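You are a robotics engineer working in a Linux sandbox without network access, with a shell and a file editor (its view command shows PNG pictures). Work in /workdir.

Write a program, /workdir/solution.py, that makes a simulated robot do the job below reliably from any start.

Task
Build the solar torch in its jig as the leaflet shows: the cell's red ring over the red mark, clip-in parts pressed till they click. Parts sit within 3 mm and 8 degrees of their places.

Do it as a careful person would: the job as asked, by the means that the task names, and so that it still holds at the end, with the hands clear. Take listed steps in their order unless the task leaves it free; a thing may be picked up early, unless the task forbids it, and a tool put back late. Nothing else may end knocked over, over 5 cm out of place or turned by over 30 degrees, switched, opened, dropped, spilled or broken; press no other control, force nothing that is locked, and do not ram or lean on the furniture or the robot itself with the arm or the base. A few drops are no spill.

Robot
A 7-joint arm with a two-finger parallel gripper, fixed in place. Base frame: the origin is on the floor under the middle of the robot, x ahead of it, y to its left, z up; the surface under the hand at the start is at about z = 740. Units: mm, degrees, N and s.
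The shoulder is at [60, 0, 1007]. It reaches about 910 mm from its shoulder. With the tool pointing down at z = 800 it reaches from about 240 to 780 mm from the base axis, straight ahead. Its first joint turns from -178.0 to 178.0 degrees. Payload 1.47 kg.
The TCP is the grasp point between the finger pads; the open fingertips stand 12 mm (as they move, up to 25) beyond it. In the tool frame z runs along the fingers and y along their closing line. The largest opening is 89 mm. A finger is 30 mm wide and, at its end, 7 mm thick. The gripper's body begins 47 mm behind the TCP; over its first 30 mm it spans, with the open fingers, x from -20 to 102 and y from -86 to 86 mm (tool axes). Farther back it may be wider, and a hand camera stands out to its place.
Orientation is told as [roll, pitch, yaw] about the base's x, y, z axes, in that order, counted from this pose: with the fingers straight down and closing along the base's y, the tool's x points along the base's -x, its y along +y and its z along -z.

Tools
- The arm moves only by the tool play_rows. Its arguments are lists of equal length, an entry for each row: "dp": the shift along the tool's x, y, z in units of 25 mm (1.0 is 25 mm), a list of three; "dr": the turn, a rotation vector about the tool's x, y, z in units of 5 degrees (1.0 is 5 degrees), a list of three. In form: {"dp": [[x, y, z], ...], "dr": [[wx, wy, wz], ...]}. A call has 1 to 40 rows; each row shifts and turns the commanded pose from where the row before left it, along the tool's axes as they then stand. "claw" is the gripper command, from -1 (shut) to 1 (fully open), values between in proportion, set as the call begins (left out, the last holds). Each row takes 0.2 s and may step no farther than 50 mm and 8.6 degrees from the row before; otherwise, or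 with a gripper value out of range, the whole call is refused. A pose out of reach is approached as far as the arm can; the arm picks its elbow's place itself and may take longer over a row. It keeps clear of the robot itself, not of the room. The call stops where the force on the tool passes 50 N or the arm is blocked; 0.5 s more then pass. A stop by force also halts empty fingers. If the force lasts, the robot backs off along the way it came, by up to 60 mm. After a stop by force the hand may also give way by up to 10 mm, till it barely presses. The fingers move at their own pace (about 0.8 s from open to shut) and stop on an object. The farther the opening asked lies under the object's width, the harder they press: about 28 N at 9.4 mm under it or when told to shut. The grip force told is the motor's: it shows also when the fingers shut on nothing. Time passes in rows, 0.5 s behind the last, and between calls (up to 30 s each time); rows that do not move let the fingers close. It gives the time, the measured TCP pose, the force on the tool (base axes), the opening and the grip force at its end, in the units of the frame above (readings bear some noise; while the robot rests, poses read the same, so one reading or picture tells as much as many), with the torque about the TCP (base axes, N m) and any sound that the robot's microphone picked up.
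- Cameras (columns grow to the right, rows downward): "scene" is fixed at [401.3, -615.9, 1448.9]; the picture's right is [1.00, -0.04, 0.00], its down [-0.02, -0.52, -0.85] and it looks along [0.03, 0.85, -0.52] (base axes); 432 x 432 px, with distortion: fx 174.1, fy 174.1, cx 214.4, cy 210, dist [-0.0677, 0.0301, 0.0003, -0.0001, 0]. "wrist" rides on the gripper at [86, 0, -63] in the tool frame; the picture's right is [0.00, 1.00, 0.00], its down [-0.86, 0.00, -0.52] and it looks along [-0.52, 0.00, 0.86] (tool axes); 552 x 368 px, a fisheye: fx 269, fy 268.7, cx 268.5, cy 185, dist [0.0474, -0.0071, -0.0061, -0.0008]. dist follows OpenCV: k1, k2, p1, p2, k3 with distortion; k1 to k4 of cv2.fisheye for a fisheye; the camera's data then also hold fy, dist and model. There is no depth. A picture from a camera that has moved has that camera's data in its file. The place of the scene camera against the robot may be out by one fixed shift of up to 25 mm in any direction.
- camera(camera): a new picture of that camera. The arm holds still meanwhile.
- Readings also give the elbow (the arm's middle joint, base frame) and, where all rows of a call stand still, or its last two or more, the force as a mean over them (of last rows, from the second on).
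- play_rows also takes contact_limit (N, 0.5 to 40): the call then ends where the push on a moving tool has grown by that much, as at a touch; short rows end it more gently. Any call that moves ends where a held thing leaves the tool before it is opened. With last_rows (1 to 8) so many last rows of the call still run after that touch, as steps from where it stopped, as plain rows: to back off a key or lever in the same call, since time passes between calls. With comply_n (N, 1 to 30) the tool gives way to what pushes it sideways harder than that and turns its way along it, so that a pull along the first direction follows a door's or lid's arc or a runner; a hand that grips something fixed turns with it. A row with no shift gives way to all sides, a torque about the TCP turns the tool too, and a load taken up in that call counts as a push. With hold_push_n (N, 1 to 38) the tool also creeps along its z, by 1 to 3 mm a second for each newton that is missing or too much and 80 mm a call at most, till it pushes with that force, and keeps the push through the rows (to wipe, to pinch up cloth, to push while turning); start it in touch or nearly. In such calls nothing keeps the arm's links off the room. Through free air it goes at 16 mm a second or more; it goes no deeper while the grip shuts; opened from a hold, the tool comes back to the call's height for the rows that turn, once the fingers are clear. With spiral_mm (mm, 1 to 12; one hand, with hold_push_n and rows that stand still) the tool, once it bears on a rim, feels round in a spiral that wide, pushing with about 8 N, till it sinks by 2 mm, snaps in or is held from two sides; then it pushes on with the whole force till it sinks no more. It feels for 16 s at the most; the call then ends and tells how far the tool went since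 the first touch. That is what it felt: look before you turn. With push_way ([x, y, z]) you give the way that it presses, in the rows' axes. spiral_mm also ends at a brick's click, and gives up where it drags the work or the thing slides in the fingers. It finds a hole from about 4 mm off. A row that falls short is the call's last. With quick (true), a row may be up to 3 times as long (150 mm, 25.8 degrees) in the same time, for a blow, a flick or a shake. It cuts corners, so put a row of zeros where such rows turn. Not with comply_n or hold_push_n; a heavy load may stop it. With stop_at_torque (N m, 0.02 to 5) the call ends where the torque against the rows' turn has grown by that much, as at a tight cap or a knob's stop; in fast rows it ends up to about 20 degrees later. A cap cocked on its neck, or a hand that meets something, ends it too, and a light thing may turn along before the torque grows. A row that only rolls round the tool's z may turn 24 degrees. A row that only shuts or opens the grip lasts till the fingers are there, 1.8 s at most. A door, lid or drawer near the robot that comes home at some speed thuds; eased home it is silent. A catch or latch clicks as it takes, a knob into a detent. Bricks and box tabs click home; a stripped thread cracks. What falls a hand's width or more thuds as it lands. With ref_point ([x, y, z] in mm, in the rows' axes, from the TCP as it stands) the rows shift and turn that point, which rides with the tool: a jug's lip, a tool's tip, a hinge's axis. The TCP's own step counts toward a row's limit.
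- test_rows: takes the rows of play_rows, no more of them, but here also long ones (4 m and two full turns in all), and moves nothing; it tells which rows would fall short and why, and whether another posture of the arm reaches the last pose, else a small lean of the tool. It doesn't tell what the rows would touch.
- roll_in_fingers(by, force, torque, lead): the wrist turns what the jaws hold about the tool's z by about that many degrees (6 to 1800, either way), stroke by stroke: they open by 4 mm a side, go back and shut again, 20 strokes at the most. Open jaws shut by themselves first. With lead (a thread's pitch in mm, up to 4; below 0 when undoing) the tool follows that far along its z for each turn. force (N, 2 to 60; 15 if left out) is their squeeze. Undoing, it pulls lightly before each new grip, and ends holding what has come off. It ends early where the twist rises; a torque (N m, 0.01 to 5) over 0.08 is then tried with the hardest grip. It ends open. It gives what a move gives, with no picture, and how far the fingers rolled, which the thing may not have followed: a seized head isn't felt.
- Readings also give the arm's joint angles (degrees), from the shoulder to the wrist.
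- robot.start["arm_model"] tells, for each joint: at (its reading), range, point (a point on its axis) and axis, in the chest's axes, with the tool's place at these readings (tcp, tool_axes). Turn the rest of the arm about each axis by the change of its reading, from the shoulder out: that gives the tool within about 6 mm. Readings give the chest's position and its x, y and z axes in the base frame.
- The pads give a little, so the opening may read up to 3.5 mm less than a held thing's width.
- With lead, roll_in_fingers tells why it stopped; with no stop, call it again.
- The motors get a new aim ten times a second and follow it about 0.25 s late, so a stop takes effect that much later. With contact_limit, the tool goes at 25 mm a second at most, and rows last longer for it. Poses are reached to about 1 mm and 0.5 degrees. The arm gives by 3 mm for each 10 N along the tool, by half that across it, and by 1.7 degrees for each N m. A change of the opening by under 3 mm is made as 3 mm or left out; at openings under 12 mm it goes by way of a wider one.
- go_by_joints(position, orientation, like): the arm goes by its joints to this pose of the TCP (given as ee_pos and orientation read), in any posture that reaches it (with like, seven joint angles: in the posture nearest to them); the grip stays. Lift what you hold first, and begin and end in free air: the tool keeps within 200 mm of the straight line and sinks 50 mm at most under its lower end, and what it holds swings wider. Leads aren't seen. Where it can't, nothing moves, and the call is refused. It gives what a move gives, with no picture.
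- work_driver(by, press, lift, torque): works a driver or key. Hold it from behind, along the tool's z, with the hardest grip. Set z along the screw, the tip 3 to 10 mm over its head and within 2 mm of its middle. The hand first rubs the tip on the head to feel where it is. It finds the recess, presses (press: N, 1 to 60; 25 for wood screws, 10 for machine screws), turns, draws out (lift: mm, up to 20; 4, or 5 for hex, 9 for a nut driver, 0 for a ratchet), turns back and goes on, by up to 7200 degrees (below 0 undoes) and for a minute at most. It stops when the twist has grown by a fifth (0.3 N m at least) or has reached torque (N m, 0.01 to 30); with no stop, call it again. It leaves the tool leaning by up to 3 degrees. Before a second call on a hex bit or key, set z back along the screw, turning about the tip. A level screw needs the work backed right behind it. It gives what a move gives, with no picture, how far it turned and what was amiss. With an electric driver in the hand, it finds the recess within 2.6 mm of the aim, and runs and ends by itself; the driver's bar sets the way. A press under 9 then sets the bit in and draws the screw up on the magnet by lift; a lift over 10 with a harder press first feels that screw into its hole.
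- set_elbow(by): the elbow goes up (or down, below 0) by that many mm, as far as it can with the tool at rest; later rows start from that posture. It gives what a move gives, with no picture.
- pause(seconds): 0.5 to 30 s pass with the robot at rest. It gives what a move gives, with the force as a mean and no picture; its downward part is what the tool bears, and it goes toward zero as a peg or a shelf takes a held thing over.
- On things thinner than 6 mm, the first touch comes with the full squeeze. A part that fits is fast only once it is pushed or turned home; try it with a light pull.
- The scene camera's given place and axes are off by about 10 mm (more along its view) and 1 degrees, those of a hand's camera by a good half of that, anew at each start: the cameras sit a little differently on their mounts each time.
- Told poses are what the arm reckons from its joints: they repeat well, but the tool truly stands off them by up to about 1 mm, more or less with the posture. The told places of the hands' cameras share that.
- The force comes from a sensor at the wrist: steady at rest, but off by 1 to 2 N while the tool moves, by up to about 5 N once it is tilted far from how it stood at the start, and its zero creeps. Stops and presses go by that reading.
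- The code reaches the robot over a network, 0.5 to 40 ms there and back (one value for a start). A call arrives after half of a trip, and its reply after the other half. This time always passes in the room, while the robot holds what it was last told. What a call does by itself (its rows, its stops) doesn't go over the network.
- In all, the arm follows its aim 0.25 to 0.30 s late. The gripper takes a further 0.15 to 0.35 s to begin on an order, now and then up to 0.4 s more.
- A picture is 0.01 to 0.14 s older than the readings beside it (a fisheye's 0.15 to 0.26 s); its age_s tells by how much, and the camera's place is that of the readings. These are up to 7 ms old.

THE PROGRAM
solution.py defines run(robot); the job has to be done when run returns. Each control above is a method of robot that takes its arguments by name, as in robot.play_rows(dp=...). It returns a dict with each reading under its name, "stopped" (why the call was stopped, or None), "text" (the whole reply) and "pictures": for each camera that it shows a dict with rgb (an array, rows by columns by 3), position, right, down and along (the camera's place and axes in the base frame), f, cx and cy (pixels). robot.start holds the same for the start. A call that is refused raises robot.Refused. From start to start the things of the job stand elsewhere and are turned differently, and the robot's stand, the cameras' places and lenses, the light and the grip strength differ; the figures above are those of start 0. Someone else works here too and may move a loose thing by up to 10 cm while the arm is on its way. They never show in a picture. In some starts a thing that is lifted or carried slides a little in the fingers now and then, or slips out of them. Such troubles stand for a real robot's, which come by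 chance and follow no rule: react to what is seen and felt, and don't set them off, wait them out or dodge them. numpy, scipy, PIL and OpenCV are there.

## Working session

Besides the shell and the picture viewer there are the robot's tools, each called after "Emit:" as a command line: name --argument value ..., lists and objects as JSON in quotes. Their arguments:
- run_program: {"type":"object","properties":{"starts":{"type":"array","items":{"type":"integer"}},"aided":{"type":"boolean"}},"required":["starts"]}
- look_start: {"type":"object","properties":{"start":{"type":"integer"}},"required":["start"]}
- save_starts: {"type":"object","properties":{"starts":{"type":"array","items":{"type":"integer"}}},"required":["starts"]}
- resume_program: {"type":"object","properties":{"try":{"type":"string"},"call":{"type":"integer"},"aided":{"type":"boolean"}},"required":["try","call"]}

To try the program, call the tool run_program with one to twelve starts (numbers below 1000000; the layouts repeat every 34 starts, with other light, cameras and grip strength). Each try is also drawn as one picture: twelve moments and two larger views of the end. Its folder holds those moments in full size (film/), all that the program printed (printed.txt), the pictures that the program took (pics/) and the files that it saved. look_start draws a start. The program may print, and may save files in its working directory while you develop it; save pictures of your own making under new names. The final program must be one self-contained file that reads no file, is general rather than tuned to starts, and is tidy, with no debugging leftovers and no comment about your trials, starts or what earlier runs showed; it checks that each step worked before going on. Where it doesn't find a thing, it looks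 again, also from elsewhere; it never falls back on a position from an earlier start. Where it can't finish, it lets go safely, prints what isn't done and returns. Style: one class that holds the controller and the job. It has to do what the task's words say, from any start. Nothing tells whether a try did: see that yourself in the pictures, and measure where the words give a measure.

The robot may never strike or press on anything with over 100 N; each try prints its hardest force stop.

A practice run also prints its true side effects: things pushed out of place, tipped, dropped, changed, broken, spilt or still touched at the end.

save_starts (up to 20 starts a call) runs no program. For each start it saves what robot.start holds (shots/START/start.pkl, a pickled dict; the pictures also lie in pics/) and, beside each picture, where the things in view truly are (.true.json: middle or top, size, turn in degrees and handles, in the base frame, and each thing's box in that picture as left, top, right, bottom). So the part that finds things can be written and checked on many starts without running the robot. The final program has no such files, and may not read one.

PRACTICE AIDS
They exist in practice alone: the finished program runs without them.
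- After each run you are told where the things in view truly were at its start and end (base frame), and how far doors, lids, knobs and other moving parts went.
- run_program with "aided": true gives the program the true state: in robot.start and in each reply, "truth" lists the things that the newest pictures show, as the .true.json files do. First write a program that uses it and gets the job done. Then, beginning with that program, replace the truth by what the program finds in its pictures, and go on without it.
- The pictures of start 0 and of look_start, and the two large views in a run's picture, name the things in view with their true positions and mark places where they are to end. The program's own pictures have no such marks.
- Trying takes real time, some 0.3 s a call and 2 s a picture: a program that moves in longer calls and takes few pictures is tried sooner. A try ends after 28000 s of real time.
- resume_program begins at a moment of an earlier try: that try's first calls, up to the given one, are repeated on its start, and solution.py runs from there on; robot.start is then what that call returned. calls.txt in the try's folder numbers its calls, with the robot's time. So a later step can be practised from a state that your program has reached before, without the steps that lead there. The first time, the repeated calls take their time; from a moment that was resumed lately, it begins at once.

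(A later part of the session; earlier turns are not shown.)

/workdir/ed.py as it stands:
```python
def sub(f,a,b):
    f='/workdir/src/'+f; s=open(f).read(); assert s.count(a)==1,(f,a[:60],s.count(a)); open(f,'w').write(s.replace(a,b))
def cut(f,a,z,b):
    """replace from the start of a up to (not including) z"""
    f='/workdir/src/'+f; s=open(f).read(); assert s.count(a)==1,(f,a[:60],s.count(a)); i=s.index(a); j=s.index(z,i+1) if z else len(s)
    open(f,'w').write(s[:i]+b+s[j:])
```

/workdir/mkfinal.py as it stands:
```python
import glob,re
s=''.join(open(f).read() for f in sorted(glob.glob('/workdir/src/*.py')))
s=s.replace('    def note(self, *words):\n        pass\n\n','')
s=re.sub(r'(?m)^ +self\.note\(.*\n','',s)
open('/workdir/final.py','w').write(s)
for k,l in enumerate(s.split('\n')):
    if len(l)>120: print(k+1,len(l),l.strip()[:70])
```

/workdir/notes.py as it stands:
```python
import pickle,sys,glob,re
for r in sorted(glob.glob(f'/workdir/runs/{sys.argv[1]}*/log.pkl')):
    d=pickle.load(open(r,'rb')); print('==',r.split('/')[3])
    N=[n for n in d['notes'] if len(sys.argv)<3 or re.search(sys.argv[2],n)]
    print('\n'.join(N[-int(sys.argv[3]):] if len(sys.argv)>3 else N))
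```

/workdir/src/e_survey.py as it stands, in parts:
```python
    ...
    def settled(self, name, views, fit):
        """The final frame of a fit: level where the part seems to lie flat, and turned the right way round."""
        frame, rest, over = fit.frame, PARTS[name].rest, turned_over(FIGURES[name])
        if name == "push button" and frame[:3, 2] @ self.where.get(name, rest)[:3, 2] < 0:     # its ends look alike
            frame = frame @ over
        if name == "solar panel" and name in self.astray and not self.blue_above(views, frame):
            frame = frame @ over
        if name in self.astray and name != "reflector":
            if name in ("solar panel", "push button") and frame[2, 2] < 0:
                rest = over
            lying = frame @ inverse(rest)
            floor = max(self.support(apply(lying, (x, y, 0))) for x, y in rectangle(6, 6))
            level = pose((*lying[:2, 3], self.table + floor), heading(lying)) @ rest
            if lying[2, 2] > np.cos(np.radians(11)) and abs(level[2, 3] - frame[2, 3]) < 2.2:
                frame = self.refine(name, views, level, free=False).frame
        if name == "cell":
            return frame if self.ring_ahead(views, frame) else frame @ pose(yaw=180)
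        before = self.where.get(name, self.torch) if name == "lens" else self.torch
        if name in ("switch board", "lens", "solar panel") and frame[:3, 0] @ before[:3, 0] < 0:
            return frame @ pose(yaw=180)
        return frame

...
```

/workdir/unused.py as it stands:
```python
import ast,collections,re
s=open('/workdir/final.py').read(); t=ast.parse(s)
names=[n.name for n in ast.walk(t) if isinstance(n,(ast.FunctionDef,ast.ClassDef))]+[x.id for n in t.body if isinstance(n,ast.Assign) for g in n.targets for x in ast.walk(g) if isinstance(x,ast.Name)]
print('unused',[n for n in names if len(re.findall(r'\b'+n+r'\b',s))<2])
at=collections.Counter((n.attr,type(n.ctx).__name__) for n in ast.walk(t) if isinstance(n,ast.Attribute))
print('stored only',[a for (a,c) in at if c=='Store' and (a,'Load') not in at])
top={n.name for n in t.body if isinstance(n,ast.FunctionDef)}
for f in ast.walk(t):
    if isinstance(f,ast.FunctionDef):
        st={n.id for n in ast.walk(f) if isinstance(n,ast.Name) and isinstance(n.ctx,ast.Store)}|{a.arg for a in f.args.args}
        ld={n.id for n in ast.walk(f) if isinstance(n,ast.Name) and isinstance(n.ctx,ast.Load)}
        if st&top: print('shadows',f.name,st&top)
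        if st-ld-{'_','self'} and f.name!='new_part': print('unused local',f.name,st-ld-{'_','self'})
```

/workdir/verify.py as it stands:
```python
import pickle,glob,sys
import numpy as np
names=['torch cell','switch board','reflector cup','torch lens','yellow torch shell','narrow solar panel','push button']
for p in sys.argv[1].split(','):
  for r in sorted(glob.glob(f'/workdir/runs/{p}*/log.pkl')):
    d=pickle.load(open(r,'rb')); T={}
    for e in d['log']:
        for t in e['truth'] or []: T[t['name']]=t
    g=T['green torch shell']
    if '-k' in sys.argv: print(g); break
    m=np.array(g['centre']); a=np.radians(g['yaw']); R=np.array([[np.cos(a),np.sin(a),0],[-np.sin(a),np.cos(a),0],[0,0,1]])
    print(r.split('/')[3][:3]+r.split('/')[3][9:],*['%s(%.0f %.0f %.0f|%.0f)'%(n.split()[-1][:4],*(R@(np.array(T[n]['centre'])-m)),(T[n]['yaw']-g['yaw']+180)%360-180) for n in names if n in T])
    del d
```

Emit:
run_program --starts '[230,232,235,239,244,249]' --aided true

```text
start 230: the program ran to its end; ended at 3047 s after 1426 calls; force stops 0; side effects: none; picture: runs/082_start230/film.png
truly, at the start (base frame, mm): green torch shell middle [322.0, -548.0, 751.0], turned -101.0 degrees; switch board middle [69.0, -695.0, 769.0], turned -180.0 degrees; reflector cup middle [72.0, -463.0, 759.0], turned 86.0 degrees; torch lens middle [-40.0, -688.0, 766.0], turned -180.0 degrees; torch cell middle [139.0, -650.0, 758.0], turned 0.0 degrees; yellow torch shell middle [-69.0, -415.0, 753.0], turned 57.0 degrees; narrow solar panel middle [139.0, -696.0, 764.0], turned -180.0 degrees; push button middle [12.0, -642.0, 759.0], turned 104.0 degrees; torch parts holder middle [64.0, -675.0, 759.0], turned -180.0 degrees; thumb bolt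 middle [451.0, -673.0, 814.0], turned -180.0 degrees; mirror disc middle [436.0, -472.0, 748.0], turned -180.0 degrees; light bar middle [454.0, -567.0, 769.0], turned -180.0 degrees; torch leaflet middle [128.0, -841.0, 873.0], turned 180.0 degrees; light bar middle [496.0, -567.0, 769.0], turned -180.0 degrees; lantern globe middle [518.0, -472.0, 777.0], turned 180.0 degrees
truly, at the end (base frame, mm): green torch shell middle [128.0, -507.0, 768.0], turned -180.0 degrees; yellow torch shell middle [128.0, -507.0, 793.0], turned -180.0 degrees; narrow solar panel middle [165.0, -507.0, 799.0], turned -180.0 degrees; push button middle [114.0, -507.0, 802.0], turned 15.0 degrees; torch parts holder middle [65.0, -675.0, 759.0], turned -180.0 degrees; torch leaflet middle [128.0, -841.0, 873.0], turned 180.0 degrees; blue terminal block middle [-179.0, -502.0, 755.0], turned 180.0 degrees; relay middle [-180.0, -557.0, 761.0], turned 180.0 degrees; mirror disc middle [436.0, -472.0, 748.0], turned -180.0 degrees; thumb bolt middle [451.0, -673.0, 814.0], turned -180.0 degrees; capacitor middle [-180.0, -612.0, 765.0], turned -180.0 degrees; light bar middle [454.0, -567.0, 769.0], turned -180.0 degrees; yellow fuse middle [-229.0, -502.0, 755.0], turned 180.0 degrees; grey terminal block middle [-229.0, -557.0, 755.0], turned 180.0 degrees; light bar middle [496.0, -567.0, 769.0], turned -180.0 degrees; capacitor middle [-230.0, -612.0, 765.0], turned 0.0 degrees
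Trying again: the lens met something over its seat.
Trying again: the lens met something over its seat.
Trying again: the lens is no longer where it was.
Trying again: the push button is not home.
Trying again: the push button is not home.
Trying again: the push button is not home.
Trying again: the push button is not home.
Trying again: the push button is no longer where it was.
The torch is built.

start 232: the program ran to its end; ended at 1789 s after 809 calls; force stops 0; side effects: none; picture: runs/082_start232/film.png
truly, at the start (base frame, mm): green torch shell middle [208.0, -466.0, 751.0], turned -107.0 degrees; switch board middle [34.0, -683.0, 769.0], turned 177.0 degrees; reflector cup middle [273.0, -608.0, 753.0], turned -93.0 degrees; torch lens middle [-74.0, -668.0, 766.0], turned 177.0 degrees; torch cell middle [107.0, -642.0, 758.0], turned -3.0 degrees; yellow torch shell middle [-130.0, -437.0, 753.0], turned -132.0 degrees; narrow solar panel middle [104.0, -689.0, 764.0], turned 177.0 degrees; push button middle [-117.0, -603.0, 745.0], turned -63.0 degrees; mirror disc middle [336.0, -472.0, 748.0], turned -180.0 degrees; lantern globe middle [418.0, -472.0, 777.0], turned 180.0 degrees; light bar middle [354.0, -567.0, 769.0], turned -180.0 degrees; torch parts holder middle [30.0, -662.0, 759.0], turned 177.0 degrees; thumb bolt middle [351.0, -673.0, 814.0], turned -180.0 degrees; light bar middle [396.0, -567.0, 769.0], turned -180.0 degrees
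truly, at the end (base frame, mm): yellow torch shell middle [28.0, -508.0, 793.0], turned -180.0 degrees; narrow solar panel middle [65.0, -508.0, 799.0], turned 1.0 degrees; push button middle [13.0, -508.0, 802.0], turned -125.0 degrees; torch parts holder middle [30.0, -662.0, 759.0], turned 177.0 degrees; torch leaflet middle [27.0, -841.0, 873.0], turned 180.0 degrees; blue terminal block middle [-279.0, -502.0, 755.0], turned 180.0 degrees; relay middle [-280.0, -557.0, 761.0], turned 180.0 degrees; mirror disc middle [336.0, -472.0, 748.0], turned -180.0 degrees; capacitor middle [-280.0, -612.0, 765.0], turned -180.0 degrees; light bar middle [354.0, -567.0, 769.0], turned -180.0 degrees; thumb bolt middle [351.0, -673.0, 814.0], turned -180.0 degrees; grey terminal block middle [-329.0, -557.0, 755.0], turned 180.0 degrees; light bar middle [396.0, -567.0, 769.0], turned -180.0 degrees; component holder middle [-330.0, -557.0, 746.0], turned -180.0 degrees; capacitor middle [-330.0, -612.0, 765.0], turned 0.0 degrees; lantern globe middle [418.0, -472.0, 777.0], turned 180.0 degrees
Trying again: real slip.
Trying again: the fingers did not get hold of the yellow shell.
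The torch is built.

start 235: the program ran to its end; ended at 2101 s after 894 calls; force stops 0; side effects: none; picture: runs/082_start235/film.png
truly, at the start (base frame, mm): green torch shell middle [557.0, 210.0, 751.0], turned 8.0 degrees; switch board middle [785.0, -14.0, 769.0], turned -83.0 degrees; reflector cup middle [683.0, 25.0, 753.0], turned -65.0 degrees; torch lens middle [790.0, -123.0, 766.0], turned -83.0 degrees; torch cell middle [732.0, 50.0, 758.0], turned 97.0 degrees; yellow torch shell middle [525.0, -171.0, 753.0], turned 10.0 degrees; narrow solar panel middle [778.0, 56.0, 764.0], turned -83.0 degrees; push button middle [783.0, 216.0, 745.0], turned -174.0 degrees; yellow fuse middle [602.0, -329.0, 755.0], turned -90.0 degrees; green terminal block middle [602.0, -379.0, 755.0], turned 90.0 degrees; blue terminal block middle [602.0, -279.0, 755.0], turned -90.0 degrees; relay middle [657.0, -379.0, 761.0], turned 90.0 degrees; relay middle [657.0, -279.0, 761.0], turned -90.0 degrees; grey terminal block middle [657.0, -329.0, 755.0], turned -90.0 degrees; component holder middle [657.0, -329.0, 746.0], turned -90.0 degrees; capacitor middle [712.0, -329.0, 765.0], turned 90.0 degrees
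truly, at the end (base frame, mm): green torch shell middle [606.0, 28.0, 768.0], turned -90.0 degrees; yellow torch shell middle [606.0, 28.0, 793.0], turned -89.0 degrees; narrow solar panel middle [606.0, 65.0, 799.0], turned -89.0 degrees; push button middle [607.0, 13.0, 802.0], turned -33.0 degrees; torch parts holder middle [765.0, -21.0, 759.0], turned -83.0 degrees; torch leaflet middle [941.0, 28.0, 873.0], turned -90.0 degrees; relay middle [657.0, -279.0, 761.0], turned -90.0 degrees; mirror disc middle [572.0, 336.0, 748.0], turned -90.0 degrees; capacitor middle [712.0, -279.0, 765.0], turned -90.0 degrees; light bar middle [667.0, 355.0, 769.0], turned -90.0 degrees; thumb bolt middle [773.0, 352.0, 814.0], turned -90.0 degrees; light bar middle [667.0, 397.0, 769.0], turned -90.0 degrees; component holder middle [657.0, -329.0, 746.0], turned -90.0 degrees; capacitor middle [712.0, -329.0, 765.0], turned 90.0 degrees; lantern globe middle [572.0, 418.0, 777.0], turned -90.0 degrees; thumb bolt middle [773.0, 404.0, 814.0], turned -90.0 degrees
Trying again: the fingers did not get hold of the solar panel.
Trying again: the push button is no longer where it was.
Trying again: the push button is not home.
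Trying again: the push button is not home.
The torch is built.

start 239: the program ran to its end; ended at 1825 s after 847 calls; force stops 0; side effects: none; picture: runs/082_start239/film.png
truly, at the start (base frame, mm): green torch shell middle [313.0, -536.0, 751.0], turned -92.0 degrees; switch board middle [133.0, -667.0, 769.0], turned 180.0 degrees; reflector cup middle [-24.0, -701.0, 753.0], turned 42.0 degrees; torch lens middle [24.0, -659.0, 766.0], turned 180.0 degrees; torch cell middle [203.0, -623.0, 758.0], turned 0.0 degrees; yellow torch shell middle [-81.0, -548.0, 753.0], turned -96.0 degrees; narrow solar panel middle [203.0, -669.0, 764.0], turned 180.0 degrees; push button middle [-17.0, -585.0, 745.0], turned -43.0 degrees; torch parts holder middle [128.0, -647.0, 759.0], turned 180.0 degrees; blue terminal block middle [-179.0, -502.0, 755.0], turned 180.0 degrees; relay middle [-180.0, -557.0, 761.0], turned 180.0 degrees; torch leaflet middle [242.0, -823.0, 873.0], turned 179.0 degrees; capacitor middle [-180.0, -612.0, 765.0], turned -180.0 degrees
truly, at the end (base frame, mm): green torch shell middle [128.0, -508.0, 768.0], turned -180.0 degrees; yellow torch shell middle [128.0, -508.0, 793.0], turned 180.0 degrees; narrow solar panel middle [165.0, -508.0, 799.0], turned 180.0 degrees; push button middle [114.0, -508.0, 802.0], turned -106.0 degrees; torch parts holder middle [127.0, -647.0, 759.0], turned -180.0 degrees; torch leaflet middle [242.0, -823.0, 873.0], turned 179.0 degrees; relay middle [-180.0, -557.0, 761.0], turned 180.0 degrees; mirror disc middle [436.0, -472.0, 748.0], turned -180.0 degrees; capacitor middle [-180.0, -612.0, 765.0], turned -180.0 degrees; light bar middle [454.0, -567.0,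 769.0], turned -180.0 degrees; thumb bolt middle [451.0, -673.0, 814.0], turned -180.0 degrees; component holder middle [-230.0, -557.0, 746.0], turned -180.0 degrees; light bar middle [496.0, -567.0, 769.0], turned -180.0 degrees; capacitor middle [-230.0, -612.0, 765.0], turned 0.0 degrees; lantern globe middle [518.0, -472.0, 777.0], turned 180.0 degrees; thumb bolt middle [503.0, -673.0, 814.0], turned -180.0 degrees
The torch is built.

start 244: the program ran to its end; ended at 2065 s after 1000 calls; force stops 0; side effects: none; picture: runs/082_start244/film.png
truly, at the start (base frame, mm): green torch shell middle [487.0, 147.0, 751.0], turned -14.0 degrees; switch board middle [724.0, -14.0, 769.0], turned -93.0 degrees; reflector cup middle [610.0, -41.0, 753.0], turned 56.0 degrees; torch lens middle [711.0, -123.0, 766.0], turned -93.0 degrees; torch cell middle [682.0, 58.0, 758.0], turned 87.0 degrees; yellow torch shell middle [396.0, -161.0, 753.0], turned -174.0 degrees; narrow solar panel middle [729.0, 55.0, 764.0], turned -93.0 degrees; push button middle [641.0, -189.0, 745.0], turned 87.0 degrees; lantern globe middle [522.0, 368.0, 777.0], turned -90.0 degrees; mirror disc middle [522.0, 286.0, 748.0], turned -90.0 degrees; lamp core middle [522.0, 443.0, 759.0], turned -82.0 degrees; light bar middle [617.0, 305.0, 769.0], turned -90.0 degrees; light bar middle [617.0, 347.0, 769.0], turned -90.0 degrees
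truly, at the end (base frame, mm): green torch shell middle [558.0, -23.0, 768.0], turned -90.0 degrees; yellow torch shell middle [558.0, -23.0, 793.0], turned -90.0 degrees; narrow solar panel middle [557.0, 14.0, 799.0], turned 90.0 degrees; push button middle [558.0, -37.0, 802.0], turned 14.0 degrees; torch parts holder middle [704.0, -19.0, 759.0], turned -93.0 degrees; torch leaflet middle [884.0, 42.0, 873.0], turned -92.0 degrees; mirror disc middle [522.0, 286.0, 748.0], turned -90.0 degrees; light bar middle [617.0, 305.0, 769.0], turned -90.0 degrees; thumb bolt middle [723.0, 302.0, 814.0], turned -90.0 degrees; component holder middle [607.0, -379.0, 746.0], turned -90.0 degrees; light bar middle [617.0, 347.0, 769.0], turned -90.0 degrees; lantern globe middle [522.0, 368.0, 777.0], turned -90.0 degrees; thumb bolt middle [723.0, 354.0, 814.0], turned -90.0 degrees; light bar holder middle [617.0, 368.0, 749.0], turned -90.0 degrees; light bar middle [617.0, 389.0, 769.0], turned -90.0 degrees
Trying again: stopped in row 7: the held thing left the tool; the commanded pose is now the measured one.
Trying again: stopped in row 16: the held thing left the tool; the commanded pose is now the measured one.
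Trying again: the fingers did not get hold of the lens.
Trying again: the lens is not home.
The torch is built.

start 249: the program ran to its end; ended at 1666 s after 777 calls; force stops 0; side effects: none; picture: runs/082_start249/film.png
truly, at the start (base frame, mm): green torch shell middle [280.0, -481.0, 751.0], turned -77.0 degrees; switch board middle [59.0, -682.0, 769.0], turned -176.0 degrees; reflector cup middle [50.0, -579.0, 753.0], turned 119.0 degrees; torch lens middle [-50.0, -681.0, 766.0], turned -176.0 degrees; torch cell middle [126.0, -632.0, 758.0], turned 4.0 degrees; yellow torch shell middle [-136.0, -639.0, 753.0], turned 105.0 degrees; narrow solar panel middle [129.0, -678.0, 764.0], turned -176.0 degrees; push button middle [88.0, -484.0, 753.0], turned 115.0 degrees; torch parts holder middle [53.0, -662.0, 759.0], turned -176.0 degrees; torch leaflet middle [115.0, -847.0, 873.0], turned -180.0 degrees; thumb bolt middle [401.0, -673.0, 814.0], turned -180.0 degrees; light bar middle [404.0, -567.0, 769.0], turned -180.0 degrees; mirror disc middle [386.0, -472.0, 748.0], turned -180.0 degrees; thumb bolt middle [453.0, -673.0, 814.0], turned -180.0 degrees; relay middle [-230.0, -557.0, 761.0], turned 180.0 degrees; blue terminal block middle [-229.0, -502.0, 755.0], turned 180.0 degrees
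truly, at the end (base frame, mm): green torch shell middle [78.0, -508.0, 768.0], turned -180.0 degrees; yellow torch shell middle [78.0, -508.0, 793.0], turned -180.0 degrees; narrow solar panel middle [115.0, -508.0, 799.0], turned -180.0 degrees; push button middle [63.0, -508.0, 802.0], turned 24.0 degrees; torch parts holder middle [53.0, -662.0, 759.0], turned -176.0 degrees; torch leaflet middle [115.0, -847.0, 873.0], turned -180.0 degrees; blue terminal block middle [-229.0, -502.0, 755.0], turned 180.0 degrees; relay middle [-230.0, -557.0, 761.0], turned 180.0 degrees; mirror disc middle [386.0, -472.0, 748.0], turned -180.0 degrees; capacitor middle [-230.0, -612.0, 765.0], turned -180.0 degrees; light bar middle [404.0, -567.0, 769.0], turned -180.0 degrees; thumb bolt middle [401.0, -673.0, 814.0], turned -180.0 degrees; grey terminal block middle [-279.0, -557.0, 755.0], turned 180.0 degrees; light bar middle [446.0, -567.0, 769.0], turned -180.0 degrees; component holder middle [-280.0, -557.0, 746.0], turned -180.0 degrees; capacitor middle [-280.0, -612.0, 765.0], turned 0.0 degrees
Trying again: stopped in row 6: the held thing left the tool; the commanded pose is now the measured one.
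The torch is built.
```

```bash
cd /workdir; python3 verify.py 082 2>&1 | cut -c1-220 | tail -14; python3 notes.py 082_start230 'lens|DROP|!!|aside|lowered' | cut -c1-140 | sed -n '/DROP lens/,/DROP yellow/p' | head -60
```

```text
082230 cell(-40 0 6|0) boar(14 -0 18|0) cup(58 -0 12|0) lens(77 -0 12|-180) shel(0 0 25|0) pane(-37 0 31|0) butt(14 -0 34|-165)
082232 cell(-40 0 6|1) boar(14 -0 18|0) cup(57 -0 12|0) lens(75 -0 12|-180) shel(0 0 25|0) pane(-37 0 31|-179) butt(15 -0 34|55)
082235 cell(-40 0 6|0) boar(14 -0 18|0) cup(57 -0 12|0) lens(76 -0 12|-180) shel(0 0 25|1) pane(-37 0 31|1) butt(15 1 34|57)
082239 cell(-40 0 6|0) boar(15 -0 18|0) cup(58 -0 12|0) lens(76 -0 12|0) shel(0 0 25|0) pane(-37 0 31|0) butt(14 -0 34|74)
082244 cell(-40 0 6|0) boar(14 -0 18|0) cup(58 -0 12|0) lens(77 -0 12|-180) shel(0 0 25|0) pane(-37 -1 31|-180) butt(14 -0 34|104)
082249 cell(-40 0 6|0) boar(15 -0 18|0) cup(57 -0 12|0) lens(76 -0 12|-1) shel(0 0 25|0) pane(-37 0 31|0) butt(15 -0 34|-156)
408 DROP lens 4 12 (129.0 80.4 120.4 y-179.6 p0.0 r-179.9)
408 !! Miss dropped on purpose
415 looked lens 0.92 (78.6 114.5 11.4 y-92.9 p-61.8 r0.0)
421 looked lens 0.96 (78.8 114.6 11.7 y-89.0 p-61.4 r0.0)
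429 looked lens 0.98 (78.9 114.7 11.9 y90.7 p60.9 r0.0)
435 grip lens 2.5 26.4 False 46 58 (-27.5 0.0 7.3 y0.0 p-45.0 r180.0) 16
452 held lens -0.8 2.3 0.87
458 lowered 0 0 (0.2 1.9 13.9 y-0.2 p1.7 r-12.0) -21.6 None
460 held lens -0.6 1.6 0.77
462 !! Miss the lens met something over its seat
468 held lens -0.5 2.2 0.7
471 lowered 0 0 (-0.2 2.6 13.1 y-0.1 p2.0 r-12.0) -22.4 None
473 held lens -0.8 2.2 0.81
480 lowered 1 0 (1.2 2.6 14.5 y-0.2 p1.6 r-11.4) -21.2 None
482 held lens -0.6 2.1 0.74
487 lowered -1 0 (-1.0 2.2 12.5 y-0.1 p1.9 r-12.0) -22.9 None
489 held lens -0.6 2.2 0.61
495 lowered 0 1 (0.9 3.2 13.5 y0.0 p1.9 r-11.3) -22.0 None
497 held lens -1.0 2.9 0.86
503 lowered 0 -1 (0.3 1.3 13.1 y0.0 p2.3 r-12.1) -22.3 None
505 held lens -0.8 2.4 0.85
513 held lens -0.6 2.3 0.68
518 lowered 0 0 (-0.1 2.3 13.0 y-0.3 p1.9 r-11.8) -22.5 None
520 held lens -0.3 1.8 0.62
528 lowered 1 0 (1.5 2.6 14.8 y0.1 p1.7 r-11.8) -20.8 None
530 held lens -0.6 2.1 0.75
533 lowered -1 0 (-1.4 2.3 11.9 y-0.5 p2.1 r-11.6) -23.6 None
535 held lens -0.6 1.9 0.78
542 lowered 0 1 (-0.2 3.9 13.1 y-0.1 p2.0 r-12.0) -22.4 None
544 held lens -0.8 2.3 0.81
549 lowered 0 -1 (-0.1 2.0 13.3 y-0.3 p2.0 r-12.0) -22.1 None
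551 held lens -0.9 2.3 0.82
559 lowered 2 0 (2.4 2.9 14.9 y-0.3 p2.0 r-11.6) -20.6 None
561 held lens -0.6 1.8 0.67
565 lowered -2 0 (-2.5 2.2 10.9 y-0.2 p2.0 r-12.1) -24.5 None
567 held lens 0.9 0.3 0.72
575 lowered 3 0 (2.7 2.1 14.9 y0.0 p1.7 r-11.2) -20.7 None
577 held lens -1.2 2.9 0.82
582 lowered -3 0 (-3.1 2.5 10.9 y-0.3 p2.1 r-12.1) -24.5 None
584 aside (-0.0 -112.0 10.3 y180.0 p74.8 r0.0) 30
599 looked lens 0.99 (-1.0 -111.2 1.5 y83.1 p89.0 r0.0)
607 looked lens 0.99 (-0.7 -111.2 1.8 y-104.6 p-88.8 r0.0)
628 grip lens 2.5 26.5 False 46 58 (-25.5 0.0 12.1 y180.0 p30.0 r-180.0) 61
632 !! Miss the lens is no longer where it was
641 looked lens 0.92 (-69.1 -85.6 1.9 y21.2 p87.2 r0.0)
649 looked lens 0.98 (-68.7 -85.5 1.8 y-28.4 p-88.8 r0.0)
657 looked lens 0.98 (-68.7 -85.5 1.5 y134.1 p88.7 r0.0)
662 grip lens 2.4 26.4 False 46 58 (-25.5 0.0 12.2 y-180.0 p30.0 r180.0) 60
680 held lens -0.3 0.8 0.96
685 lowered 0 0 (-0.8 -0.3 2.5 y0.2 p-0.1 r0.2) -26.2 None
697 looked lens 0.78 (166.6 181.0 24.3 y-0.2 p1.6 r0.0)
697 grip lens 2.5 1.7 True 46 58 (11.3 -0.0 24.2 y-180.0 p0.0 r180.0) 2
712 held lens -0.8 0.0 0.9
720 lowered 0 0 (0.0 0.5 3.9 y0.0 p0.1 r0.0) 0.2 None
727 top lens -0.1 -0.1 0
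733 top lens -0.5 -0.5 0
737 seated lens (-0.8 -0.1 0.1 y0.5 p-0.9 r-0.0) 0.98
739 seated lens (-0.9 0.1 0.1 y0.5 p-0.5 r-0.0) 0.98
752 DROP yellow shell 27 34 (11.0 -7.3 120.2 y23.7 p0.4 r-179.8)
```

```bash
cd /workdir && PYTHONPATH=. python3 - <<'E'
from ed import *
sub('e_survey.py','''        before = self.where.get(name, self.torch) if name == "lens" else self.torch
''','''        before = self.where.get(name, self.torch)      # these look the same from both ends
''')
E
python3 mkfinal.py && python3 unused.py && cp final.py solution.py && cp final.py final_083.py && python3 -m py_compile solution.py && wc -l solution.py
```

```text
unused ['run', '__init__']
stored only []
1900 solution.py
```

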